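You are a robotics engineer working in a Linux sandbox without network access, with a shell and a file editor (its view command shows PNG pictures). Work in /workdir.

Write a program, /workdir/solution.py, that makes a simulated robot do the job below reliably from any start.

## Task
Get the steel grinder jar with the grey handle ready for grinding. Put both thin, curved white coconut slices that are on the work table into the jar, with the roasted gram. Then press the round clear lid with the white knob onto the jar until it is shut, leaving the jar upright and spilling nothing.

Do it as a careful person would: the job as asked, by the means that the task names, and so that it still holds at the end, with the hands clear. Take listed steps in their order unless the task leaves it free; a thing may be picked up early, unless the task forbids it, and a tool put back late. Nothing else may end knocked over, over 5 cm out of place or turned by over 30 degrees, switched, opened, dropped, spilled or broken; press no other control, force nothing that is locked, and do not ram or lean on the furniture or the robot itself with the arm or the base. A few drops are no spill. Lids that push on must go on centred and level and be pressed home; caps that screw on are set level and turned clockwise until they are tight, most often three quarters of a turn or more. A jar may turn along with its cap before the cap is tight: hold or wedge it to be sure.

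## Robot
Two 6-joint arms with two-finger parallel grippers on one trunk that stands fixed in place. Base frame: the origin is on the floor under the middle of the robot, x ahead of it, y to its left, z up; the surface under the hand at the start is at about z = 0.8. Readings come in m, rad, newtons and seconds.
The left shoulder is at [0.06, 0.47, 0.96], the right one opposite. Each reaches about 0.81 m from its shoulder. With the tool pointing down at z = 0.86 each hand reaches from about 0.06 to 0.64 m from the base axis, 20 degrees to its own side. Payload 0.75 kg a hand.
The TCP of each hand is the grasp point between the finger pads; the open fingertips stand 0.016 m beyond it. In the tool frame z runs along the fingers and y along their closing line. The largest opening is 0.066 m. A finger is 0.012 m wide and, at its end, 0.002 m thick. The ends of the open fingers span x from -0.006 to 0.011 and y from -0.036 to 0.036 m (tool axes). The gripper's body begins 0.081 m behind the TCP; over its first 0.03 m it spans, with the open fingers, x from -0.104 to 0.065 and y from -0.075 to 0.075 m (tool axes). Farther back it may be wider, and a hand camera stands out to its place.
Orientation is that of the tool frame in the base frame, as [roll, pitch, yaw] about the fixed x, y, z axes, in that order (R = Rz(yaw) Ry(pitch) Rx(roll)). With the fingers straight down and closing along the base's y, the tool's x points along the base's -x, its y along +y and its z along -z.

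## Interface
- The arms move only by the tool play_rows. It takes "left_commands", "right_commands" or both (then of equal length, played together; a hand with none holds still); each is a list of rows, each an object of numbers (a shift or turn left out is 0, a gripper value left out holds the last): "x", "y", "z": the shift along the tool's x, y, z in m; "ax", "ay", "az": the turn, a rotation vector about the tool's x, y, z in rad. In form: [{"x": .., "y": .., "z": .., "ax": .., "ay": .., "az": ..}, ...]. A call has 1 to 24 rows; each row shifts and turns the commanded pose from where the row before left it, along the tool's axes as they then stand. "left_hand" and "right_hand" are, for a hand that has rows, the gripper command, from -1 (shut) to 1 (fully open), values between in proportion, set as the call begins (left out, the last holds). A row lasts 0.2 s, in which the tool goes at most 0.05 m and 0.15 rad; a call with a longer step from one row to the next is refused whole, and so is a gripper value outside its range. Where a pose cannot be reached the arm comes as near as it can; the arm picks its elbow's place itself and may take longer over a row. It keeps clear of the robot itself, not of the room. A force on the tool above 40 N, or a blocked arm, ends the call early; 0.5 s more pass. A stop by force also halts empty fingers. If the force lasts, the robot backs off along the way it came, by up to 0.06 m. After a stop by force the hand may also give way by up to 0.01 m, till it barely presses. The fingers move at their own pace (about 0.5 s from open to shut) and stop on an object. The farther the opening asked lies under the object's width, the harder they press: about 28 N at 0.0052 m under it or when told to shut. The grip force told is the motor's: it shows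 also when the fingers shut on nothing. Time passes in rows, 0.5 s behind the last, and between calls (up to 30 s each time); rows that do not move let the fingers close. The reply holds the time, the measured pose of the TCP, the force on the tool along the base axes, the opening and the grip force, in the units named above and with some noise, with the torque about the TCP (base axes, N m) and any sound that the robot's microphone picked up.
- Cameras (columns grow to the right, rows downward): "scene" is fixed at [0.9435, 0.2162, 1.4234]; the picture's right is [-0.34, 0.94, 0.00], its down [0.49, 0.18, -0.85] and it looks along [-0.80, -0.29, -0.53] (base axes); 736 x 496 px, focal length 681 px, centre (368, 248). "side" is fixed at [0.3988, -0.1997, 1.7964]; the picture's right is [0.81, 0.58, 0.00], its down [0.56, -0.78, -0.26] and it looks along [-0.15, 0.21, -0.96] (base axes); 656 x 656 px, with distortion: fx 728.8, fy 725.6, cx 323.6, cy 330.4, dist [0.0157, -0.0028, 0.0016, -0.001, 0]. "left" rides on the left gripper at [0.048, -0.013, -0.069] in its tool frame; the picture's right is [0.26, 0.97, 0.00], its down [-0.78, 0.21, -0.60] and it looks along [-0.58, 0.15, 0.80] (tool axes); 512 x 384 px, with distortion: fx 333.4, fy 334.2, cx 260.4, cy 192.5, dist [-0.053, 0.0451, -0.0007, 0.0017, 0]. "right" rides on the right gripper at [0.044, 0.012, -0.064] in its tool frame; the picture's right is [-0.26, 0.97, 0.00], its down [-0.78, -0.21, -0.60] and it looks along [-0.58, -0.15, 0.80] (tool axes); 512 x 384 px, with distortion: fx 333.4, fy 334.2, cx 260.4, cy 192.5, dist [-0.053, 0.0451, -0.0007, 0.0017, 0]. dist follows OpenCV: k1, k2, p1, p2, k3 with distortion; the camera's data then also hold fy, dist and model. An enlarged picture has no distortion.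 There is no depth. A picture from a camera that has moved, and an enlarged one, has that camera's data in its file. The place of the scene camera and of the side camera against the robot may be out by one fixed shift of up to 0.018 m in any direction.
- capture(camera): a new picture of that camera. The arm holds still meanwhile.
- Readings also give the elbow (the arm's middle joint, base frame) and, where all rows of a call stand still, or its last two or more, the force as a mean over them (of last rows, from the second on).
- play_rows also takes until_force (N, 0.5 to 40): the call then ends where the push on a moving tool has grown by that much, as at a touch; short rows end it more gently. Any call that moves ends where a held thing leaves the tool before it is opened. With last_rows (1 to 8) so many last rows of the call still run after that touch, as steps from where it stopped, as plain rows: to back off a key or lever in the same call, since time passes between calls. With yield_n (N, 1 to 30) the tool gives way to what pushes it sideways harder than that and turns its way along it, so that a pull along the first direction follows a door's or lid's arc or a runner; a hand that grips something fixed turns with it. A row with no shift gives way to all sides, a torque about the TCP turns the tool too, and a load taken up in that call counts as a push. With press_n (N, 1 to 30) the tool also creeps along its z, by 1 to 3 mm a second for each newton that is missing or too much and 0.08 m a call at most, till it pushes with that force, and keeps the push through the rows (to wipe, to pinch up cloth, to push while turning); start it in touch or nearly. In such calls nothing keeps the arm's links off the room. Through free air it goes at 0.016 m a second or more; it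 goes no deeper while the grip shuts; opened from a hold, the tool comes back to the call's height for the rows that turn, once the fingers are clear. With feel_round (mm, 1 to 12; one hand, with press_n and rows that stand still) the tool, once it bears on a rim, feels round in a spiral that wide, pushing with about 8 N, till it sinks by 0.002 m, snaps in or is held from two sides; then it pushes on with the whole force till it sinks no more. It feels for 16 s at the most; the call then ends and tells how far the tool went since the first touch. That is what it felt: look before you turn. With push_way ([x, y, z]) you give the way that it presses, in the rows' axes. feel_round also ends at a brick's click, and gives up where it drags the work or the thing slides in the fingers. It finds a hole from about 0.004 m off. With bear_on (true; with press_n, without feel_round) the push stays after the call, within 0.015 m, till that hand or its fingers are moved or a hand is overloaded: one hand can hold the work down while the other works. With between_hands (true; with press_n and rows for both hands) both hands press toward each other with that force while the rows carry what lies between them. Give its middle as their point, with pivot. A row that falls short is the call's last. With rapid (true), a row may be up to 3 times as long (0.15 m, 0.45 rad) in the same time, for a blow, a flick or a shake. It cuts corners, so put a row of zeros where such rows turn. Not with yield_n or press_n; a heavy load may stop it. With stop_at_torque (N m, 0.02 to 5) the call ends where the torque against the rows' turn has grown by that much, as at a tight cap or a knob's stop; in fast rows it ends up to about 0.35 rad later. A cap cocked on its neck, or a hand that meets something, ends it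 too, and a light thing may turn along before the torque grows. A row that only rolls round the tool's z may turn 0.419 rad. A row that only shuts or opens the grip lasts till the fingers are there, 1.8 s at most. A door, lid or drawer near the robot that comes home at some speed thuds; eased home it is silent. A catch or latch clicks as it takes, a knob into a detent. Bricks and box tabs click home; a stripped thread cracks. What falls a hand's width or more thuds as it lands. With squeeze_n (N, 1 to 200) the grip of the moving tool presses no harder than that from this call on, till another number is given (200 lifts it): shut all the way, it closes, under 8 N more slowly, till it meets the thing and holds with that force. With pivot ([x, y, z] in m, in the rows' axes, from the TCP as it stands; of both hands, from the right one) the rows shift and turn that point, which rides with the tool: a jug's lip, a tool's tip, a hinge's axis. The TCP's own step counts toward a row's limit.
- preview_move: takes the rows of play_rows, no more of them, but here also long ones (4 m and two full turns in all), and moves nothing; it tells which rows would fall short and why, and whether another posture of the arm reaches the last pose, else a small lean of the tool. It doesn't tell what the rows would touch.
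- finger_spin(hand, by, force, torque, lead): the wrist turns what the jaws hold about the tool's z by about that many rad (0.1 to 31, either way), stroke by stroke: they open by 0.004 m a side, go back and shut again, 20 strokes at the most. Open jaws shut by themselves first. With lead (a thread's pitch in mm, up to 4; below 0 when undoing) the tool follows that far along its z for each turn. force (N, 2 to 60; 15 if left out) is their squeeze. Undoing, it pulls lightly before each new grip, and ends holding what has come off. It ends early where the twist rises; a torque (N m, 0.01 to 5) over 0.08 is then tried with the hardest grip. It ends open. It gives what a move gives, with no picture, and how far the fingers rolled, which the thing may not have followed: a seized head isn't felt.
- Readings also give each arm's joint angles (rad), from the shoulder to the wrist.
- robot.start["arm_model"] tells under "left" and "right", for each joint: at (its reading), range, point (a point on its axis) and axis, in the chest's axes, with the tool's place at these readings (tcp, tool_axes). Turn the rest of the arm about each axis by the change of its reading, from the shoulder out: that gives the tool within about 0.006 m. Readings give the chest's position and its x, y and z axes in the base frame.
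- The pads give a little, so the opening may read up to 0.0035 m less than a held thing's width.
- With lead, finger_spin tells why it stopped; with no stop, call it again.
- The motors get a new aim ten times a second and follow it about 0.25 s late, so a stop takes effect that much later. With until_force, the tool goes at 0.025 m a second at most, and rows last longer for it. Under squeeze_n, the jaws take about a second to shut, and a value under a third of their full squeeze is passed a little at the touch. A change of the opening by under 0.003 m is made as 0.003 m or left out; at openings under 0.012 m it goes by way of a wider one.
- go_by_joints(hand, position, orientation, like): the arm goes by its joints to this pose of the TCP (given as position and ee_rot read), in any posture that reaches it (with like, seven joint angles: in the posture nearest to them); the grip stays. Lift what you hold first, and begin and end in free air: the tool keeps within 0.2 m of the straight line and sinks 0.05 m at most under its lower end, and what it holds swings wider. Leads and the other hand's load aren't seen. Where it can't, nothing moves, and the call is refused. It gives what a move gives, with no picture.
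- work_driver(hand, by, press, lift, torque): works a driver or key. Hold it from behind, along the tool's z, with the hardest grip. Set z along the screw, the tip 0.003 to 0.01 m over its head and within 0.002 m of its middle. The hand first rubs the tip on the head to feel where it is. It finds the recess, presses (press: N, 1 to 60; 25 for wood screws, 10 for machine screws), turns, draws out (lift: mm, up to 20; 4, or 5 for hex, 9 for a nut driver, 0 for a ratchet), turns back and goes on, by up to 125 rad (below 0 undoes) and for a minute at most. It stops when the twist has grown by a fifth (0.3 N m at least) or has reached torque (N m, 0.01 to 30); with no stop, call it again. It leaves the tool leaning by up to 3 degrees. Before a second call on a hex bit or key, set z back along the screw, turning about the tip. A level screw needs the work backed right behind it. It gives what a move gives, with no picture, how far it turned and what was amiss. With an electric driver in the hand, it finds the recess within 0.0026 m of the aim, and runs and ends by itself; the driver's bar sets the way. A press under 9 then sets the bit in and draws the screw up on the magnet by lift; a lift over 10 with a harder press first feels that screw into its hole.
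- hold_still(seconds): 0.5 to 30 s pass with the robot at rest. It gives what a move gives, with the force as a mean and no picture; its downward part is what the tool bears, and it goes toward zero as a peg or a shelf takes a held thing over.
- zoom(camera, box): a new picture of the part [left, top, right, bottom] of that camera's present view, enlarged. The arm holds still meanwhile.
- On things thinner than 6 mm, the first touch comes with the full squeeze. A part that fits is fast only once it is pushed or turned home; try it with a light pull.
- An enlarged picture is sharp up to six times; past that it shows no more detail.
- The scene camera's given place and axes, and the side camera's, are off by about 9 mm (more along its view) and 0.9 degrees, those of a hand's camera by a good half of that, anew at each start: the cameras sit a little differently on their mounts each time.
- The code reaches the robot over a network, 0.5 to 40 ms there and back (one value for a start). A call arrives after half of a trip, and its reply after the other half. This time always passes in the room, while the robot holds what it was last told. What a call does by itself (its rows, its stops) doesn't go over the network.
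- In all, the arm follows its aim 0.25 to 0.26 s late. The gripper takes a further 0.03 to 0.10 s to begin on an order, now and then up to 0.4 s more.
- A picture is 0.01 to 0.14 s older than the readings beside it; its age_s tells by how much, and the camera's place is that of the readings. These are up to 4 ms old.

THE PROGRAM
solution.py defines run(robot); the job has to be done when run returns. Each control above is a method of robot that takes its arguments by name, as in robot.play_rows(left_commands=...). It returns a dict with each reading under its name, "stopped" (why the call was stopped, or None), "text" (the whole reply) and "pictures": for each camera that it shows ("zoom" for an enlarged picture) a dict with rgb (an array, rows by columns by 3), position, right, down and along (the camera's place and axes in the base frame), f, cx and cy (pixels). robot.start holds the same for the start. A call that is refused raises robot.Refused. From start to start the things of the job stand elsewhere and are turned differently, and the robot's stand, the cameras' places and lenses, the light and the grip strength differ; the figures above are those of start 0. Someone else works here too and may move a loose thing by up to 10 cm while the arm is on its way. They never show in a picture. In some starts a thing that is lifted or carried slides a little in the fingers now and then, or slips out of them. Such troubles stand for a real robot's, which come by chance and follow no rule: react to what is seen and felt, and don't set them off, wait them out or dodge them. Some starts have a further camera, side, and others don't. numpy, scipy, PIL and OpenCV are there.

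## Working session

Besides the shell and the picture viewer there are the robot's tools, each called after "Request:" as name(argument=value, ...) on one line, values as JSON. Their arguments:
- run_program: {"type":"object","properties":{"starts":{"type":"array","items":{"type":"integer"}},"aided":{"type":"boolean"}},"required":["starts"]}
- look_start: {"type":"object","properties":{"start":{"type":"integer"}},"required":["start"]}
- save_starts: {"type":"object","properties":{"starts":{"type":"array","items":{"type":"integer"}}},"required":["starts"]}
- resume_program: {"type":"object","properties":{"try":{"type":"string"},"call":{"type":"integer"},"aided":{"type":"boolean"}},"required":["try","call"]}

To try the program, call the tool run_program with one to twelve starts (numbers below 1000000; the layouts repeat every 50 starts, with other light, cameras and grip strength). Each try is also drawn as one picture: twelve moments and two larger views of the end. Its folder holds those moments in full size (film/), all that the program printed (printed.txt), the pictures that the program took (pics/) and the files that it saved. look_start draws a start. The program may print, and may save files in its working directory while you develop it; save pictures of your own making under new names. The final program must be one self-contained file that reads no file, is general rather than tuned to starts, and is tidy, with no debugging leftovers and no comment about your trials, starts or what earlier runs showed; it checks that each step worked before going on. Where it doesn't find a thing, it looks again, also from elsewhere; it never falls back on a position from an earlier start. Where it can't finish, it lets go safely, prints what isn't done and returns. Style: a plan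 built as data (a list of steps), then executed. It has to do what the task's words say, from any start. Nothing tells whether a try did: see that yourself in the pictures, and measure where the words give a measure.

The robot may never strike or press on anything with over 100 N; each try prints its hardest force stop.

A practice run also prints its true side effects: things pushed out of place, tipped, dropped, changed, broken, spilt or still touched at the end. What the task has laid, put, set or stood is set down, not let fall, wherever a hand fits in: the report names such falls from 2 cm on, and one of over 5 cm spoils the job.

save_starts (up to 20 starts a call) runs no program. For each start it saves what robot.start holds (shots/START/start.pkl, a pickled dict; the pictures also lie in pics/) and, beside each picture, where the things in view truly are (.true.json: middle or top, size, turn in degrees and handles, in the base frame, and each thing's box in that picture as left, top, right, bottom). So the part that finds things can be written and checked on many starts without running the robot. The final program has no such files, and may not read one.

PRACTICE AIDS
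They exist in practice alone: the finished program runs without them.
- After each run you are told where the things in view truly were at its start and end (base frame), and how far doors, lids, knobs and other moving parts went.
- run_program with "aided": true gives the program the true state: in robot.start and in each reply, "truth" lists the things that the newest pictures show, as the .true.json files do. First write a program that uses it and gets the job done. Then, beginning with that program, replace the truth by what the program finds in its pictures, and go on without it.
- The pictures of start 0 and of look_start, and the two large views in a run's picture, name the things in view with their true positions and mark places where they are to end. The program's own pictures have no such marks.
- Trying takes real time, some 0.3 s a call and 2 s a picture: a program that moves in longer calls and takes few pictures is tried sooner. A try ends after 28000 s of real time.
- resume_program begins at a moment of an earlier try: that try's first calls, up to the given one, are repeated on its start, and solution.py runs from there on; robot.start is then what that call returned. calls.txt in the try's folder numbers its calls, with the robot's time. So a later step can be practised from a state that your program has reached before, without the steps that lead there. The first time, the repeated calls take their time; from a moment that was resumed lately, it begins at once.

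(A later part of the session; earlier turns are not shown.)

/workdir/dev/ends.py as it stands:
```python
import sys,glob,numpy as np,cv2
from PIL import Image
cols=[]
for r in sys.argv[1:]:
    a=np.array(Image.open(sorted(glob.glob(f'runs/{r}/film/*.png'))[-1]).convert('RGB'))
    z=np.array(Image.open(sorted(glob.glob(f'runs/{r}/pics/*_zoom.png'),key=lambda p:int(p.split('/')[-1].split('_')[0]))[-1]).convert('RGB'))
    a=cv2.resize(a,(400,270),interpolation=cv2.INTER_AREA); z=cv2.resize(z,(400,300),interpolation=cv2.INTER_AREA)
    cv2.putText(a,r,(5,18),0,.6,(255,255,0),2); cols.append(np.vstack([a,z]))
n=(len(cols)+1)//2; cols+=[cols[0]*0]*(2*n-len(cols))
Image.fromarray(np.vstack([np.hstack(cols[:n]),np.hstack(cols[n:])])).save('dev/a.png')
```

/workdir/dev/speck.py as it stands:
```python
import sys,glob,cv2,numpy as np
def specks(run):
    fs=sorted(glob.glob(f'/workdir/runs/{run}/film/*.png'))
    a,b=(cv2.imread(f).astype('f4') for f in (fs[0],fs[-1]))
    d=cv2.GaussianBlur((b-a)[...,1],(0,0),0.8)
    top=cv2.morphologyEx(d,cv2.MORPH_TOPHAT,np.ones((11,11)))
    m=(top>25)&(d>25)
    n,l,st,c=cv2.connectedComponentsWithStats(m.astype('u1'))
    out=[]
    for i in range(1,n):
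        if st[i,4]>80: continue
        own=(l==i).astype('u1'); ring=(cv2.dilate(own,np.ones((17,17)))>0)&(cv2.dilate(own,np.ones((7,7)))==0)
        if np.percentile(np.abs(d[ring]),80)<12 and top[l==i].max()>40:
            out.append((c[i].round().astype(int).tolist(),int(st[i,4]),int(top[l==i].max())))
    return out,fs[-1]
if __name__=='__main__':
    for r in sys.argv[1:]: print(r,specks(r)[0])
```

Request:
run_program(starts=[124,125,126,127,128,129,130,131])

```text
start 124: the program ran to its end; ended at 774 s after 409 calls; force stops 0; side effects: none; picture: runs/094_start124/film.png
truly, at the start (base frame, m): coconut slice middle [0.49, -0.144, 0.803], turned -47.0 degrees; grinder jar middle [0.296, -0.022, 0.856], turned -88.0 degrees; coconut slice middle [0.27, -0.151, 0.803], turned -134.0 degrees; lid latch middle [0.294, 0.051, 0.904], slid to 0.0 (shut 0.0, open 0.009); jar spindle middle [0.297, -0.045, 0.831], turned to -0.0 degrees (shut 0.0, open 360.0); grinder jar lid middle [0.39, 0.15, 0.823], turned -90.0 degrees; tablespoon middle [0.621, -0.195, 0.809], turned -101.0 degrees
truly, at the end (base frame, m): coconut slice middle [0.296, -0.027, 0.85], turned 25.0 degrees; grinder jar middle [0.296, -0.021, 0.856], turned -88.0 degrees; coconut slice middle [0.298, -0.063, 0.848], turned 18.0 degrees; dough ball middle [0.549, -0.536, 0.816]; kitchen scale tare button middle [0.517, 0.655, 0.819], slid to -0.0 (shut 0.0, open 0.002); dough ball middle [0.555, -0.46, 0.816]; steel bowl middle [0.565, 0.5, 0.828], turned -90.0 degrees; small steel plate middle [0.575, -0.5, 0.809], turned -90.0 degrees; dough ball middle [0.614, -0.501, 0.817]
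truly, parts that move: lid latch slides from 0 (shut) to 9 (open) mm: 0 at the start, 0 to 0 on the way, 0 at the end; jar spindle turns from 0 (shut) to 360 (open) degrees: -0 at the start, -0 to -0 on the way, 0 at the end; kitchen scale tare button slides from 0 (shut) to 2 (open) mm: -0 at the start, -0 to -0 on the way, -0 at the end
put the second slice into the jar: the right arm was stopped in row 22 (right hand): the held thing left the tool; the commanded pose is now the measured one
Done: both slices are in the jar and its lid is shut.

start 125: the program ran to its end; ended at 751 s after 385 calls; force stops 0; side effects: none; picture: runs/094_start125/film.png
truly, at the start (base frame, m): coconut slice middle [0.523, -0.091, 0.803], turned -23.0 degrees; grinder jar middle [0.362, 0.085, 0.856], turned 17.0 degrees; coconut slice middle [0.228, 0.011, 0.803], turned 110.0 degrees; lid latch middle [0.292, 0.064, 0.904], slid to 0.0 (shut 0.0, open 0.009); jar spindle middle [0.384, 0.091, 0.831], turned to -0.0 degrees (shut 0.0, open 360.0); grinder jar lid middle [0.39, 0.25, 0.823], turned -90.0 degrees; tablespoon middle [0.621, -0.095, 0.809], turned -101.0 degrees
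truly, at the end (base frame, m): coconut slice middle [0.402, 0.108, 0.859], turned -84.0 degrees; grinder jar middle [0.362, 0.086, 0.856], turned 17.0 degrees; coconut slice middle [0.419, 0.075, 0.865], turned 61.0 degrees; dough ball middle [0.549, -0.436, 0.816]; dough ball middle [0.555, -0.36, 0.816]; steel bowl middle [0.565, 0.6, 0.828], turned -90.0 degrees; small steel plate middle [0.575, -0.4, 0.809], turned -90.0 degrees; dough ball middle [0.614, -0.401, 0.817]
truly, parts that move: lid latch slides from 0 (shut) to 9 (open) mm: 0 at the start, 0 to 0 on the way, 0 at the end; jar spindle turns from 0 (shut) to 360 (open) degrees: -0 at the start, -0 to -0 on the way, 0 at the end; kitchen scale tare button slides from 0 (shut) to 2 (open) mm: -0 at the start, -0 to -0 on the way, -0 at the end; pulse button slides from 0 (shut) to 4 (open) mm: -0 at the start, -0 to -0 on the way, -0 at the end
Done: both slices are in the jar and its lid is shut.

start 126: the program ran to its end; ended at 436 s after 255 calls; force stops 0; side effects: none; picture: runs/094_start126/film.png
truly, at the start (base frame, m): coconut slice middle [0.407, -0.014, 0.803], turned -98.0 degrees; grinder jar middle [0.333, 0.1, 0.856], turned 180.0 degrees; coconut slice middle [0.386, -0.162, 0.803], turned -33.0 degrees; lid latch middle [0.406, 0.1, 0.904], slid to 0.0 (shut 0.0, open 0.009); grinder jar lid middle [0.39, 0.25, 0.823], turned -90.0 degrees; jar spindle middle [0.31, 0.1, 0.831], turned to -0.0 degrees (shut 0.0, open 360.0); tablespoon middle [0.621, -0.095, 0.809], turned -101.0 degrees
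truly, at the end (base frame, m): coconut slice middle [0.321, 0.129, 0.859], turned -19.0 degrees; grinder jar middle [0.332, 0.101, 0.856], turned 180.0 degrees; coconut slice middle [0.319, 0.114, 0.86], turned 5.0 degrees; dough ball middle [0.549, -0.436, 0.816]; dough ball middle [0.555, -0.36, 0.816]; small steel plate middle [0.575, -0.4, 0.809], turned -90.0 degrees; dough ball middle [0.614, -0.401, 0.817]; grinder jar lid middle [0.309, 0.101, 0.922], turned -105.0 degrees
truly, parts that move: lid latch slides from 0 (shut) to 9 (open) mm: 0 at the start, 0 to 0 on the way, 0 at the end; jar spindle turns from 0 (shut) to 360 (open) degrees: -0 at the start, -0 to -0 on the way, 0 at the end
Done: both slices are in the jar and its lid is shut.

start 127: the program ran to its end; ended at 380 s after 221 calls; force stops 0; side effects: none; picture: runs/094_start127/film.png
truly, at the start (base frame, m): coconut slice middle [0.411, -0.23, 0.803], turned 103.0 degrees; grinder jar middle [0.456, -0.031, 0.856], turned 92.0 degrees; coconut slice middle [0.286, -0.255, 0.803], turned 178.0 degrees; lid latch middle [0.458, -0.104, 0.904], slid to 0.0 (shut 0.0, open 0.009); grinder jar lid middle [0.39, 0.15, 0.823], turned -90.0 degrees; jar spindle middle [0.455, -0.008, 0.831], turned to -0.0 degrees (shut 0.0, open 360.0); tablespoon middle [0.621, -0.195, 0.809], turned -101.0 degrees
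truly, at the end (base frame, m): coconut slice middle [0.47, 0.015, 0.856], turned 131.0 degrees; grinder jar middle [0.455, -0.029, 0.856], turned 92.0 degrees; coconut slice middle [0.464, 0.004, 0.857], turned 121.0 degrees; dough ball middle [0.549, -0.536, 0.816]; dough ball middle [0.555, -0.46, 0.816]; kitchen scale tare button middle [0.517, 0.656, 0.819], slid to -0.0 (shut 0.0, open 0.002); steel bowl middle [0.565, 0.5, 0.828], turned -90.0 degrees; small steel plate middle [0.575, -0.5, 0.809], turned -90.0 degrees; dough ball middle [0.614, -0.501, 0.817]
truly, parts that move: lid latch slides from 0 (shut) to 9 (open) mm: 0 at the start, 0 to 0 on the way, 0 at the end; jar spindle turns from 0 (shut) to 360 (open) degrees: -0 at the start, -0 to -0 on the way, 0 at the end; kitchen scale tare button slides from 0 (shut) to 2 (open) mm: -0 at the start, -0 to -0 on the way, -0 at the end; pulse button slides from 0 (shut) to 4 (open) mm: -0 at the start, -0 to -0 on the way, -0 at the end; speed dial turns from 0 (shut) to 135 (open) degrees: 0 at the start, 0 to 0 on the way, 0 at the end; drive coupler turns from 0 (shut) to 360 (open) degrees: -0 at the start, -0 to -0 on the way, -0 at the end
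Done: both slices are in the jar and its lid is shut.

start 128: the program ran to its end; ended at 734 s after 368 calls; force stops 0; side effects: none; picture: runs/094_start128/film.png
truly, at the start (base frame, m): coconut slice middle [0.377, -0.058, 0.803], turned 86.0 degrees; grinder jar middle [0.31, 0.056, 0.856], turned 177.0 degrees; coconut slice middle [0.282, -0.077, 0.803], turned 88.0 degrees; lid latch middle [0.383, 0.052, 0.904], slid to 0.0 (shut 0.0, open 0.009); jar spindle middle [0.287, 0.057, 0.831], turned to -0.0 degrees (shut 0.0, open 360.0); grinder jar lid middle [0.39, 0.2, 0.823], turned -90.0 degrees
truly, at the end (base frame, m): coconut slice middle [0.302, 0.067, 0.859], turned 124.0 degrees; grinder jar middle [0.31, 0.056, 0.856], turned 177.0 degrees; coconut slice middle [0.266, 0.035, 0.858], turned 138.0 degrees; dough ball middle [0.549, -0.486, 0.816]; dough ball middle [0.555, -0.41, 0.816]; small steel plate middle [0.575, -0.45, 0.809], turned -90.0 degrees; dough ball middle [0.614, -0.451, 0.817]
truly, parts that move: lid latch slides from 0 (shut) to 9 (open) mm: 0 at the start, 0 to 0 on the way, 0 at the end; jar spindle turns from 0 (shut) to 360 (open) degrees: -0 at the start, -0 to -0 on the way, 0 at the end
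put the first slice into the jar: the right arm was stopped in row 21 (right hand): the held thing left the tool; the commanded pose is now the measured one
Done: both slices are in the jar and its lid is shut.

start 129: the program ran to its end; ended at 561 s after 299 calls; force stops 0; side effects: none; picture: runs/094_start129/film.png
truly, at the start (base frame, m): coconut slice middle [0.373, -0.006, 0.803], turned -101.0 degrees; grinder jar middle [0.333, 0.1, 0.856], turned 180.0 degrees; coconut slice middle [0.26, -0.078, 0.803], turned 44.0 degrees; lid latch middle [0.406, 0.1, 0.904], slid to 0.0 (shut 0.0, open 0.009); jar spindle middle [0.31, 0.1, 0.831], turned to -0.0 degrees (shut 0.0, open 360.0); grinder jar lid middle [0.39, 0.25, 0.823], turned -90.0 degrees; tablespoon middle [0.621, -0.095, 0.809], turned -101.0 degrees
truly, at the end (base frame, m): coconut slice middle [0.313, 0.11, 0.861], turned 139.0 degrees; grinder jar middle [0.332, 0.101, 0.856], turned 180.0 degrees; coconut slice middle [0.309, 0.135, 0.858], turned 156.0 degrees; dough ball middle [0.549, -0.436, 0.816]; dough ball middle [0.555, -0.36, 0.816]; small steel plate middle [0.575, -0.4, 0.809], turned -90.0 degrees; grinder jar lid middle [0.309, 0.101, 0.922], turned -105.0 degrees
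truly, parts that move: lid latch slides from 0 (shut) to 9 (open) mm: 0 at the start, 0 to 0 on the way, 0 at the end; jar spindle turns from 0 (shut) to 360 (open) degrees: -0 at the start, -0 to -0 on the way, 0 at the end
Done: both slices are in the jar and its lid is shut.

start 130: the program ran to its end; ended at 432 s after 255 calls; force stops 0; side effects: none; picture: runs/094_start130/film.png
truly, at the start (base frame, m): coconut slice middle [0.382, -0.146, 0.803], turned 43.0 degrees; grinder jar middle [0.374, -0.02, 0.856], turned 164.0 degrees; coconut slice middle [0.243, -0.227, 0.803], turned 16.0 degrees; lid latch middle [0.444, -0.041, 0.904], slid to 0.0 (shut 0.0, open 0.009); jar spindle middle [0.352, -0.014, 0.831], turned to -0.0 degrees (shut 0.0, open 360.0); grinder jar lid middle [0.39, 0.15, 0.823], turned -90.0 degrees; tablespoon middle [0.621, -0.195, 0.809], turned -101.0 degrees
truly, at the end (base frame, m): coconut slice middle [0.346, -0.028, 0.859], turned 30.0 degrees; grinder jar middle [0.373, -0.02, 0.856], turned 164.0 degrees; coconut slice middle [0.357, -0.025, 0.86], turned -139.0 degrees; dough ball middle [0.549, -0.536, 0.816]; dough ball middle [0.555, -0.46, 0.816]; steel bowl middle [0.565, 0.5, 0.828], turned -90.0 degrees; small steel plate middle [0.575, -0.5, 0.809], turned -90.0 degrees; dough ball middle [0.614, -0.501, 0.817]
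truly, parts that move: lid latch slides from 0 (shut) to 9 (open) mm: 0 at the start, 0 to 0 on the way, 0 at the end; jar spindle turns from 0 (shut) to 360 (open) degrees: -0 at the start, -0 to -0 on the way, 0 at the end; pulse button slides from 0 (shut) to 4 (open) mm: -0 at the start, -0 to -0 on the way, -0 at the end; speed dial turns from 0 (shut) to 135 (open) degrees: 0 at the start, 0 to 0 on the way, 0 at the end; drive coupler turns from 0 (shut) to 360 (open) degrees: -0 at the start, -0 to -0 on the way, -0 at the end
Done: both slices are in the jar and its lid is shut.

start 131: the program ran to its end; ended at 408 s after 255 calls; force stops 0; side effects: none; picture: runs/094_start131/film.png
truly, at the start (base frame, m): coconut slice middle [0.364, -0.117, 0.803], turned 160.0 degrees; grinder jar middle [0.38, 0.028, 0.856], turned -175.0 degrees; coconut slice middle [0.364, -0.21, 0.803], turned 90.0 degrees; lid latch middle [0.452, 0.035, 0.904], slid to 0.0 (shut 0.0, open 0.009); jar spindle middle [0.357, 0.026, 0.831], turned to -0.0 degrees (shut 0.0, open 360.0); grinder jar lid middle [0.49, 0.2, 0.823], turned -90.0 degrees
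truly, at the end (base frame, m): coconut slice middle [0.344, 0.044, 0.859], turned 178.0 degrees; grinder jar middle [0.378, 0.029, 0.856], turned -175.0 degrees; coconut slice middle [0.351, 0.012, 0.86], turned 162.0 degrees
truly, parts that move: lid latch slides from 0 (shut) to 9 (open) mm: 0 at the start, 0 to 0 on the way, 0 at the end; jar spindle turns from 0 (shut) to 360 (open) degrees: -0 at the start, -0 to 0.1 on the way, 0.1 at the end
Done: both slices are in the jar and its lid is shut.
```

```bash
cd /workdir; python3 dev/ends.py 094_start12{4,5,6,7,8,9} 094_start13{0,1}; python3 dev/speck.py 093_start116 094_start12{4,5,6,7,8,9} 094_start13{0,1}
```

```text
093_start116 [([23, 189], 10, 62), ([237, 285], 24, 42)]
094_start124 []
094_start125 [([575, 156], 26, 45)]
094_start126 [([298, 152], 8, 47), ([313, 164], 8, 46), ([72, 347], 28, 41)]
094_start127 [([609, 161], 15, 41), ([370, 274], 12, 69), ([254, 322], 11, 40)]
094_start128 []
094_start129 []
094_start130 [([452, 144], 18, 81)]
094_start131 [([387, 266], 25, 49)]
```

View /workdir/dev/a.png

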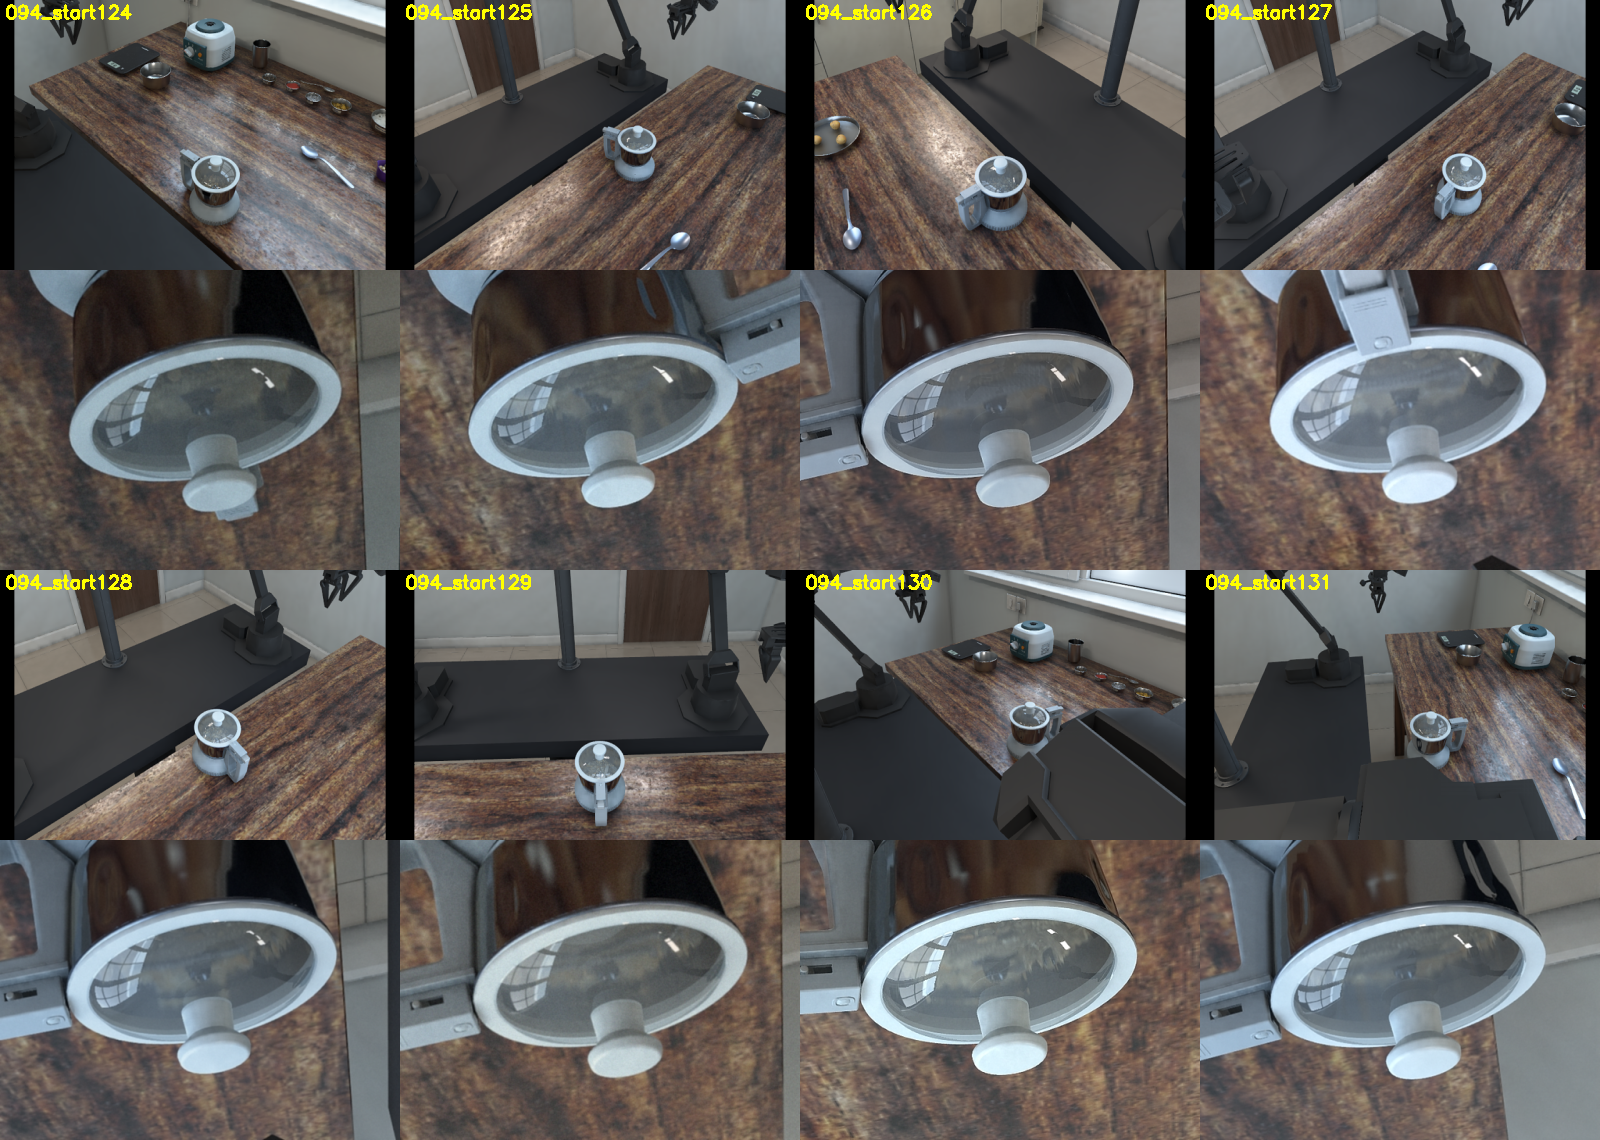

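Request:
run_program(starts=[132,133,134,135,136,137,138,139])

```text
start 132: the program ran to its end; ended at 542 s after 302 calls; force stops 0; side effects: none; picture: runs/095_start132/film.png
truly, at the start (base frame, m): coconut slice middle [0.529, -0.186, 0.803], turned -39.0 degrees; grinder jar middle [0.337, 0.0, 0.856], turned -177.0 degrees; coconut slice middle [0.32, -0.125, 0.803], turned 133.0 degrees; lid latch middle [0.41, 0.003, 0.904], slid to 0.0 (shut 0.0, open 0.009); jar spindle middle [0.314, -0.001, 0.831], turned to -0.0 degrees (shut 0.0, open 360.0); grinder jar lid middle [0.44, 0.15, 0.823], turned -90.0 degrees
truly, at the end (base frame, m): coconut slice middle [0.318, -0.018, 0.86], turned -3.0 degrees; grinder jar middle [0.335, 0.002, 0.856], turned -178.0 degrees; coconut slice middle [0.292, -0.019, 0.858], turned 123.0 degrees; dough ball middle [0.599, -0.537, 0.816]; dough ball middle [0.605, -0.46, 0.816]
truly, parts that move: lid latch slides from 0 (shut) to 9 (open) mm: 0 at the start, 0 to 0 on the way, 0 at the end; jar spindle turns from 0 (shut) to 360 (open) degrees: -0 at the start, -0 to -0 on the way, -0 at the end; pulse button slides from 0 (shut) to 4 (open) mm: -0 at the start, -0 to -0 on the way, -0 at the end
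Done: both slices are in the jar and its lid is shut.

start 133: the program ran to its end; ended at 379 s after 217 calls; force stops 0; side effects: none; picture: runs/095_start133/film.png
truly, at the start (base frame, m): coconut slice middle [0.486, -0.158, 0.803], turned 152.0 degrees; grinder jar middle [0.442, 0.029, 0.856], turned 164.0 degrees; coconut slice middle [0.282, -0.122, 0.803], turned 39.0 degrees; grinder jar lid middle [0.39, 0.2, 0.823], turned -90.0 degrees; jar spindle middle [0.42, 0.035, 0.831], turned to -0.0 degrees (shut 0.0, open 360.0); lid latch middle [0.512, 0.009, 0.904], slid to 0.0 (shut 0.0, open 0.009)
truly, at the end (base frame, m): coconut slice middle [0.433, 0.045, 0.859], turned 125.0 degrees; grinder jar middle [0.441, 0.029, 0.856], turned 164.0 degrees; coconut slice middle [0.435, 0.068, 0.858], turned -177.0 degrees; dough ball middle [0.549, -0.486, 0.816]; dough ball middle [0.555, -0.41, 0.816]; small steel plate middle [0.575, -0.45, 0.809], turned -90.0 degrees; dough ball middle [0.614, -0.451, 0.817]
truly, parts that move: jar spindle turns from 0 (shut) to 360 (open) degrees: -0 at the start, -0 to -0 on the way, -0 at the end; lid latch slides from 0 (shut) to 9 (open) mm: 0 at the start, 0 to 0 on the way, 0 at the end
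Done: both slices are in the jar and its lid is shut.

start 134: the program ran to its end; ended at 873 s after 437 calls; force stops 0; side effects: none; picture: runs/095_start134/film.png
truly, at the start (base frame, m): coconut slice middle [0.514, -0.021, 0.803], turned 63.0 degrees; grinder jar middle [0.329, -0.028, 0.856], turned 1.0 degrees; coconut slice middle [0.443, -0.19, 0.803], turned -117.0 degrees; lid latch middle [0.256, -0.029, 0.904], slid to 0.0 (shut 0.0, open 0.009); jar spindle middle [0.352, -0.027, 0.831], turned to -0.0 degrees (shut 0.0, open 360.0); grinder jar lid middle [0.44, 0.15, 0.823], turned -90.0 degrees
truly, at the end (base frame, m): coconut slice middle [0.379, -0.016, 0.86], turned -45.0 degrees; grinder jar middle [0.329, -0.026, 0.856], turned 2.0 degrees; coconut slice middle [0.361, -0.048, 0.856], turned 110.0 degrees; dough ball middle [0.599, -0.536, 0.816]; dough ball middle [0.605, -0.46, 0.816]
truly, parts that move: lid latch slides from 0 (shut) to 9 (open) mm: 0 at the start, 0 to 0 on the way, 0 at the end; jar spindle turns from 0 (shut) to 360 (open) degrees: -0 at the start, -0 to -0 on the way, -0 at the end; pulse button slides from 0 (shut) to 4 (open) mm: -0 at the start, -0 to -0 on the way, -0 at the end; speed dial turns from 0 (shut) to 135 (open) degrees: 0 at the start, 0 to 0 on the way, 0 at the end
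put the second slice into the jar: the right arm was stopped in row 4 (right hand): the held thing left the tool; the commanded pose is now the measured one
Done: both slices are in the jar and its lid is shut.

start 135: the program ran to its end; ended at 365 s after 214 calls; force stops 0; side effects: none; picture: runs/095_start135/film.png
truly, at the start (base frame, m): coconut slice middle [0.441, -0.222, 0.803], turned 30.0 degrees; grinder jar middle [0.29, 0.004, 0.856], turned -132.0 degrees; coconut slice middle [0.274, -0.234, 0.803], turned -163.0 degrees; lid latch middle [0.339, 0.058, 0.904], slid to 0.0 (shut 0.0, open 0.009); jar spindle middle [0.275, -0.013, 0.831], turned to -0.0 degrees (shut 0.0, open 360.0); grinder jar lid middle [0.39, 0.2, 0.823], turned -90.0 degrees; tablespoon middle [0.621, -0.145, 0.809], turned -101.0 degrees; dough ball middle [0.555, -0.41, 0.816]
truly, at the end (base frame, m): coconut slice middle [0.274, 0.004, 0.857], turned 34.0 degrees; grinder jar middle [0.289, 0.005, 0.856], turned -132.0 degrees; coconut slice middle [0.268, -0.038, 0.858], turned 152.0 degrees; dough ball middle [0.549, -0.486, 0.816]; dough ball middle [0.555, -0.41, 0.816]; steel bowl middle [0.565, 0.55, 0.828], turned -90.0 degrees; small steel plate middle [0.575, -0.45, 0.809], turned -90.0 degrees; kitchen scale tare button middle [0.517, 0.706, 0.819], slid to -0.0 (shut 0.0, open 0.002); dough ball middle [0.614, -0.451, 0.817]
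truly, parts that move: lid latch slides from 0 (shut) to 9 (open) mm: 0 at the start, 0 to 0 on the way, 0 at the end; jar spindle turns from 0 (shut) to 360 (open) degrees: -0 at the start, -0 to -0 on the way, -0 at the end; kitchen scale tare button slides from 0 (shut) to 2 (open) mm: -0 at the start, -0 to -0 on the way, -0 at the end
Done: both slices are in the jar and its lid is shut.

start 136: the program ran to its end; ended at 676 s after 343 calls; force stops 0; side effects: coconut slice was let fall 3 cm into its place; picture: runs/095_start136/film.png
truly, at the start (base frame, m): coconut slice middle [0.313, -0.083, 0.803], turned 53.0 degrees; grinder jar middle [0.333, 0.1, 0.856], turned 180.0 degrees; coconut slice middle [0.318, -0.016, 0.803], turned -69.0 degrees; lid latch middle [0.406, 0.1, 0.904], slid to 0.0 (shut 0.0, open 0.009); grinder jar lid middle [0.39, 0.25, 0.823], turned -90.0 degrees; jar spindle middle [0.31, 0.1, 0.831], turned to -0.0 degrees (shut 0.0, open 360.0); tablespoon middle [0.621, -0.095, 0.809], turned -101.0 degrees
truly, at the end (base frame, m): coconut slice middle [0.307, 0.131, 0.852], turned -1.0 degrees; grinder jar middle [0.332, 0.101, 0.856], turned 180.0 degrees; coconut slice middle [0.334, 0.087, 0.858], turned -108.0 degrees; dough ball middle [0.549, -0.436, 0.816]; dough ball middle [0.555, -0.36, 0.816]; small steel plate middle [0.575, -0.4, 0.809], turned -90.0 degrees; grinder jar lid middle [0.309, 0.101, 0.922], turned -105.0 degrees
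truly, parts that move: lid latch slides from 0 (shut) to 9 (open) mm: 0 at the start, 0 to 0 on the way, 0 at the end; jar spindle turns from 0 (shut) to 360 (open) degrees: -0 at the start, -0 to 0.7 on the way, 0.7 at the end; pulse button slides from 0 (shut) to 4 (open) mm: -0 at the start, -0 to -0 on the way, -0 at the end
put the first slice into the jar: the right arm was stopped in row 5 (right hand): the held thing left the tool; the commanded pose is now the measured one
Done: both slices are in the jar and its lid is shut.

start 137: the program ran to its end; ended at 968 s after 505 calls; force stops 0; side effects: none; picture: runs/095_start137/film.png
truly, at the start (base frame, m): coconut slice middle [0.514, 0.012, 0.803], turned -73.0 degrees; grinder jar middle [0.356, 0.002, 0.856], turned 81.0 degrees; coconut slice middle [0.377, -0.17, 0.803], turned -130.0 degrees; lid latch middle [0.344, -0.07, 0.904], slid to 0.0 (shut 0.0, open 0.009); jar spindle middle [0.359, 0.025, 0.831], turned to -0.0 degrees (shut 0.0, open 360.0); grinder jar lid middle [0.44, 0.2, 0.823], turned -90.0 degrees
truly, at the end (base frame, m): coconut slice middle [0.378, 0.029, 0.86], turned 91.0 degrees; grinder jar middle [0.354, 0.005, 0.856], turned 81.0 degrees; coconut slice middle [0.375, 0.043, 0.857], turned -26.0 degrees; dough ball middle [0.599, -0.487, 0.816]; dough ball middle [0.605, -0.41, 0.816]
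truly, parts that move: lid latch slides from 0 (shut) to 9 (open) mm: 0 at the start, 0 to 0 on the way, 0 at the end; jar spindle turns from 0 (shut) to 360 (open) degrees: -0 at the start, -0 to 0.1 on the way, 0.1 at the end
Done: both slices are in the jar and its lid is shut.

start 138: the program ran to its end; ended at 367 s after 213 calls; force stops 0; side effects: none; picture: runs/095_start138/film.png
truly, at the start (base frame, m): coconut slice middle [0.451, -0.035, 0.803], turned -90.0 degrees; grinder jar middle [0.319, 0.013, 0.856], turned 118.0 degrees; coconut slice middle [0.448, -0.158, 0.803], turned 49.0 degrees; lid latch middle [0.353, -0.052, 0.904], slid to 0.0 (shut 0.0, open 0.009); jar spindle middle [0.308, 0.033, 0.831], turned to -0.0 degrees (shut 0.0, open 360.0); grinder jar lid middle [0.39, 0.2, 0.823], turned -90.0 degrees
truly, at the end (base frame, m): coconut slice middle [0.296, 0.047, 0.858], turned 37.0 degrees; grinder jar middle [0.319, 0.015, 0.856], turned 118.0 degrees; coconut slice middle [0.304, 0.04, 0.858], turned -155.0 degrees; dough ball middle [0.549, -0.486, 0.816]; dough ball middle [0.555, -0.41, 0.816]; small steel plate middle [0.575, -0.45, 0.809], turned -90.0 degrees; dough ball middle [0.614, -0.451, 0.817]
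truly, parts that move: lid latch slides from 0 (shut) to 9 (open) mm: 0 at the start, 0 to 0 on the way, 0 at the end; jar spindle turns from 0 (shut) to 360 (open) degrees: -0 at the start, -0 to -0 on the way, 0 at the end
Done: both slices are in the jar and its lid is shut.

start 139: the program ran to its end; ended at 373 s after 220 calls; force stops 0; side effects: none; picture: runs/095_start139/film.png
truly, at the start (base frame, m): coconut slice middle [0.44, -0.181, 0.803], turned 67.0 degrees; grinder jar middle [0.356, -0.036, 0.856], turned -175.0 degrees; coconut slice middle [0.322, -0.212, 0.803], turned 97.0 degrees; lid latch middle [0.429, -0.03, 0.904], slid to 0.0 (shut 0.0, open 0.009); jar spindle middle [0.333, -0.038, 0.831], turned to -0.0 degrees (shut 0.0, open 360.0); grinder jar lid middle [0.44, 0.15, 0.823], turned -90.0 degrees
truly, at the end (base frame, m): coconut slice middle [0.319, -0.037, 0.859], turned 76.0 degrees; grinder jar middle [0.354, -0.034, 0.856], turned -176.0 degrees; coconut slice middle [0.315, -0.063, 0.858], turned 130.0 degrees; dough ball middle [0.599, -0.537, 0.816]; dough ball middle [0.605, -0.46, 0.816]
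truly, parts that move: lid latch slides from 0 (shut) to 9 (open) mm: 0 at the start, 0 to 0 on the way, 0 at the end; jar spindle turns from 0 (shut) to 360 (open) degrees: -0 at the start, -0 to -0 on the way, 0 at the end
Done: both slices are in the jar and its lid is shut.
```

```bash
cd /workdir; python3 dev/ends.py 095_start13{2,3,4,5,6,7,8,9}; python3 - <<'EOF'
import sys,glob,cv2,numpy as np
sys.path.insert(0,'dev'); from speck import specks
tiles=[]
for r in ['093_start116']+[f'094_start{i}' for i in range(124,132)]+[f'095_start{i}' for i in range(132,140)]:
    S,f=specks(r); print(r,S)
    fs=sorted(glob.glob(f'runs/{r}/film/*.png')); a,b=(cv2.copyMakeBorder(cv2.imread(x),20,20,20,20,0) for x in (fs[0],fs[-1]))
    for (x,y),ar,sc in S:
        if sc>=48:
            t=np.vstack([cv2.resize(im[y:y+40,x:x+40],(140,140),interpolation=cv2.INTER_CUBIC) for im in (a,b)])
            cv2.putText(t,f'{r[-3:]} {sc}',(3,14),0,.5,(0,255,255),1); tiles.append(t)
cv2.imwrite('dev/b.png',np.hstack(tiles))
EOF
```

```text
093_start116 [([23, 189], 10, 62), ([237, 285], 24, 42)]
094_start124 []
094_start125 [([575, 156], 26, 45)]
094_start126 [([298, 152], 8, 47), ([313, 164], 8, 46), ([72, 347], 28, 41)]
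094_start127 [([609, 161], 15, 41), ([370, 274], 12, 69), ([254, 322], 11, 40)]
094_start128 []
094_start129 []
094_start130 [([452, 144], 18, 81)]
094_start131 [([387, 266], 25, 49)]
095_start132 [([382, 70], 16, 43), ([374, 76], 13, 44), ([307, 260], 8, 40), ([324, 265], 3, 40), ([95, 353], 43, 48)]
095_start133 [([304, 258], 68, 87)]
095_start134 []
095_start135 [([108, 3], 59, 41)]
095_start136 []
095_start137 []
095_start138 []
095_start139 [([316, 67], 23, 40), ([325, 278], 18, 41), ([268, 305], 6, 40)]
```

View /workdir/dev/a.png

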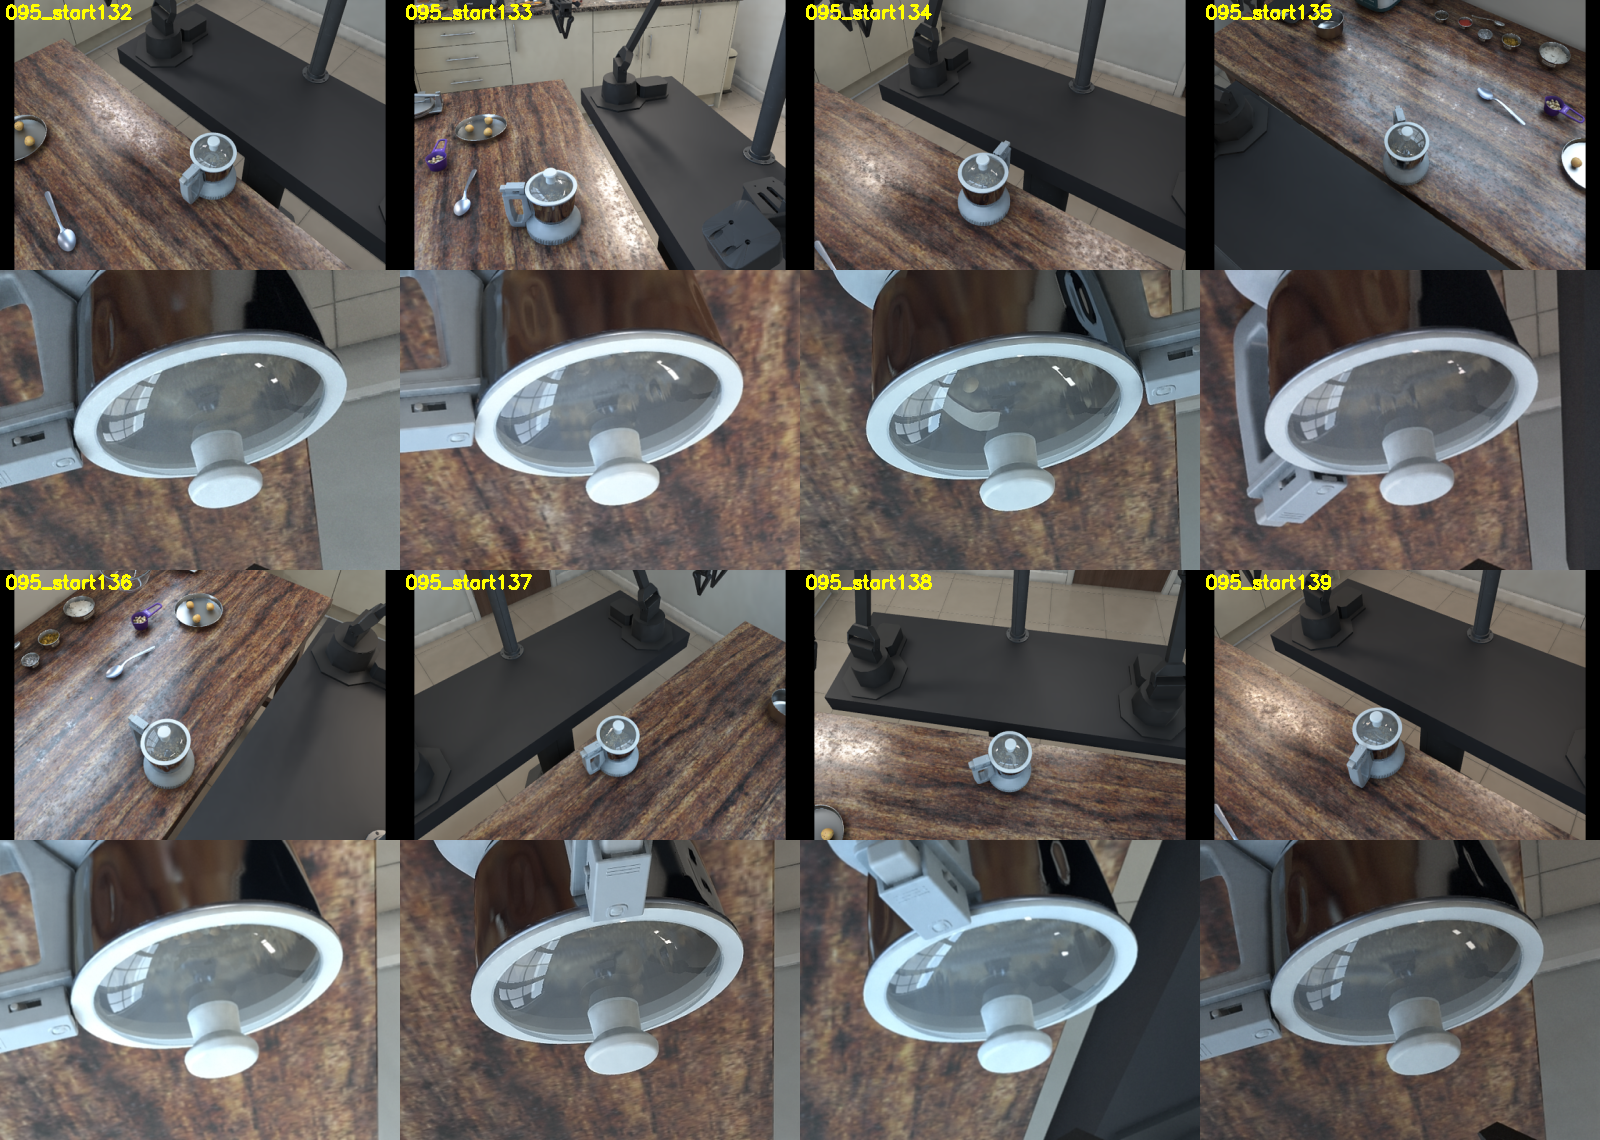

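View /workdir/dev/b.png

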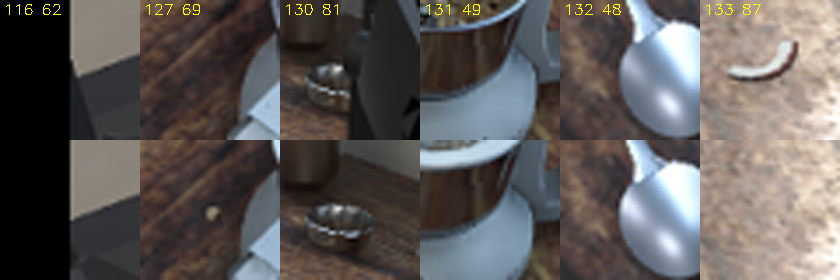

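```bash
cd /workdir; cmp solution.py dev/final_v73.py && echo same; python3 -c "import ast,sys; ast.parse(open('solution.py').read()); print('parses')"; grep -nE "open\(|pickle|truth|imwrite|\.save|np\.load|TODO|debug|dbg|start [0-9]|run [0-9]|trial|earlier|time\.sleep" solution.py; echo ---; grep -n "print(" solution.py; echo ---; grep -nE "^(import|from) " solution.py; echo ---; grep -nE "#" solution.py | grep -v -- "-----" | cut -c1-130; python3 - <<'EOF'
import ast,re
s=open('/workdir/solution.py').read(); t=ast.parse(s)
names=[n.name for n in ast.walk(t) if isinstance(n,(ast.FunctionDef,ast.ClassDef))]+[x.id for n in t.body if isinstance(n,ast.Assign) for tg in n.targets for x in ast.walk(tg) if isinstance(x,ast.Name)]
print('unused:',[n for n in set(names) if len(re.findall(r'\b'+n+r'\b',s))<2])
EOF
for s in 094_start12{4,5,6,7,8,9} 094_start13{0,1} 095_start13{2,3,4,5,6,7,8,9}; do echo -n "$s: "; grep -ci "snap" runs/$s/calls.txt; done | tr '\n' ' '
```

```text
same
parses
---
1651:                print(f"while setting the lid on: {trouble}")
1696:            print(f"{step.name}: {trouble}")
1708:                    print(f"while stopping: {trouble}")
1709:            print("Not done: " + "; ".join(later.name for later in PLAN[index:]) + ".")
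1711:    print("Done: both slices are in the jar and its lid is shut.")
---
7:from dataclasses import dataclass, replace
8:from functools import lru_cache
9:from itertools import product
11:import cv2
12:import numpy as np
13:from scipy import ndimage
14:from scipy.optimize import least_squares
15:from scipy.spatial import cKDTree
16:from scipy.spatial.transform import Rotation
---
19:WORK_AREA = (0.14, -0.48, 0.68, 0.48)       # least x, least y, greatest x, greatest y
22:# The hand, in its tool frame.
25:FINGER_SECTIONS = (         # z, least x, greatest x, thickness
30:HAND_PARTS = (              # least x, greatest x, greatest y, the z at which the part begins
39:LIGHT_PUSH = 5.0        # keeps the fingertips on the table and still lets them slide
40:FIRM_PUSH = 15.0        # more than the joints' friction ever shows on the way down
41:CRUISE = 1.19           # the wrist's height at which the hand passes over everything
42:OVER_THE_JAR = 0.95     # the height at which a load does
43:DEAD_BAND = np.array([0.003, 0.032, 0.008, 0.003, 0.009, 0.003])    # of each joint's friction
209:    # How far each error may be off: joint zeros, joint sag, the arm's foot, the camera's mount.
225:        self.touch_up = np.eye(4)       # what the newest picture adds to the model
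226:        self.slack = np.zeros(6)        # where each joint stands in its dead band, from -1 to 1
227:        self.lead = np.zeros(6)         # of the command over the joints, when the hand was last free
229:        self.load = None                # the thing in the fingers
230:        self.snapped = False            # whether a snap was heard since this was last cleared
233:        self.finder = View(robot.start["pictures"][name], OPEN)     # serves to aim enlarged pictures
529:    WOBBLE = np.repeat([0.001, 0.0015], 3)      # of a single picture about the arm's model
622:    height: float       # over the thing's foot
624:    shade: object       # what it has more of than its surroundings
625:    contrast: float     # the least that counts
718:GRAM = TABLE + 0.054        # the top of the gram in the jar
719:SPINDLE = TABLE + 0.063     # the top of the spindle in its middle
720:JAR_TOP = 0.104             # over the jar's foot
721:SEAT = 0.0995               # of the lid's foot over the jar's, before it is pressed home
781:    facing: float       # the angle from the arc's centre to its middle
883:                    arc.merit -= 5 * max(arc.radius - 0.055, 0)     # a plate's rim is straighter than a slice
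928:                        + list(product((-25, 25), (-25, 25))))     # pitch and roll
930:KNOB = np.array([0.0, 0.0, 0.045])      # where the TCP grips the lid, from the lid's foot
931:ROOM = 0.006                            # the least that the hand keeps from the things
932:TRUNK = (0.185, 0.835)                  # the x of the front of the robot's base plate, and the z of its top
933:CLIMB = 0.145                           # how far from the jar's middle a slice is raised to the rim
934:GATE = 0.07                             # and where it begins to cross it
935:SLOPE = (0.0015, 0.012)                 # how high it is over the rim once across, and at first
941:    pitch: float            # of the hand when the thing is level
942:    foot: np.ndarray        # a point that it stands on, in the tool frame
943:    points: np.ndarray      # its outline, in the tool frame
945:    sag: float = 0.0        # how far it may swing down under the fingertips
955:    way: tuple = ()         # further poses that the hand has to pass
956:    load: Load = None       # what the fingers will hold
1129:# Poses of the left hand for looking over the table (x, y, z, heading and pitch in degrees);
1130:# the right hand mirrors them.
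1133:SURVEY_SHIFTS = ((0.0, 0.0), (0.0, -0.03), (0.0, 0.05))     # for looking again from elsewhere
1134:SPARE_SPOTS = box(np.arange(0.065, 0.25, 0.02), np.arange(-0.28, 0.29, 0.02), [TABLE])    # from the near edge
1137:SLICE_SQUEEZE = 7.5     # a slice breaks under a firm grip
1139:OFF_THE_LATCH = np.array([-0.0008, 0.0, 0.0])   # the latch stands close beside the lid's way down
1140:EMPTY = 0.0007          # the opening under which the fingers hold nothing
1147:        self.mishaps = Trouble, robot.Refused, ValueError, cv2.error    # the last two from useless pictures
1150:        self.misses = 0                 # surveys in a row that did not find everything
1151:        self.jar = self.lid = None      # poses of their feet
1153:        self.lid_aim = OFF_THE_LATCH    # where the lid is aimed, from the jar's middle
1154:        self.slices = []                # those on the table
1155:        self.tried = []                 # the grasps made on slices so far
1156:        self.released = 0               # the slices let go over the gram
1157:        self.loaded = 0                 # the slices known to lie in the jar
1174:    # Looking.
1301:    # Picking up and putting down.
1388:    # The slices.
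1551:    # The lid.
unused: []
094_start124: 0 094_start125: 0 094_start126: 0 094_start127: 0 094_start128: 0 094_start129: 0 094_start130: 0 094_start131: 0 095_start132: 0 095_start133: 0 095_start134: 0 095_start135: 0 095_start136: 0 095_start137: 0 095_start138: 0 095_start139: 0 
```

```bash
cd /workdir; ls runs | head -12; for r in $(ls runs | head -6); do echo "== $r: $(ls runs/$r | tr '\n' ' ') calls=$(wc -l < runs/$r/calls.txt)"; head -3 runs/$r/calls.txt | cut -c1-150; done; grep -il "aided" runs/00*/*.txt 2>/dev/null | head
```

```text
003_start0
004_start0
004_start4
005_start0
005_start4
006_start0
006_start1
006_start2
006_start3
007_start2
008_start2
009_start2
== 003_start0: calls.txt film film.png log.pkl pics printed.txt solution.py  calls=23
1 2.2 s play_rows
2 4.3 s play_rows
3 4.3 s zoom
== 004_start0: calls.txt film film.png log.pkl pics printed.txt solution.py  calls=232
1 2.6 s play_rows
2 5.1 s play_rows
3 5.1 s capture
== 004_start4: calls.txt film film.png log.pkl pics printed.txt solution.py  calls=232
1 2.6 s play_rows
2 5.3 s play_rows
3 5.3 s capture
== 005_start0: calls.txt film film.png log.pkl pics printed.txt solution.py  calls=95
1 2.6 s play_rows
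2 4.5 s play_rows
3 5.2 s play_rows
== 005_start4: calls.txt film film.png log.pkl pics printed.txt solution.py  calls=95
1 2.6 s play_rows
2 4.6 s play_rows
3 5.3 s play_rows
== 006_start0: calls.txt film film.png pics printed.txt solution.py views.pkl  calls=85
1 5.4 s play_rows
2 6.9 s play_rows
3 12.2 s play_rows
```

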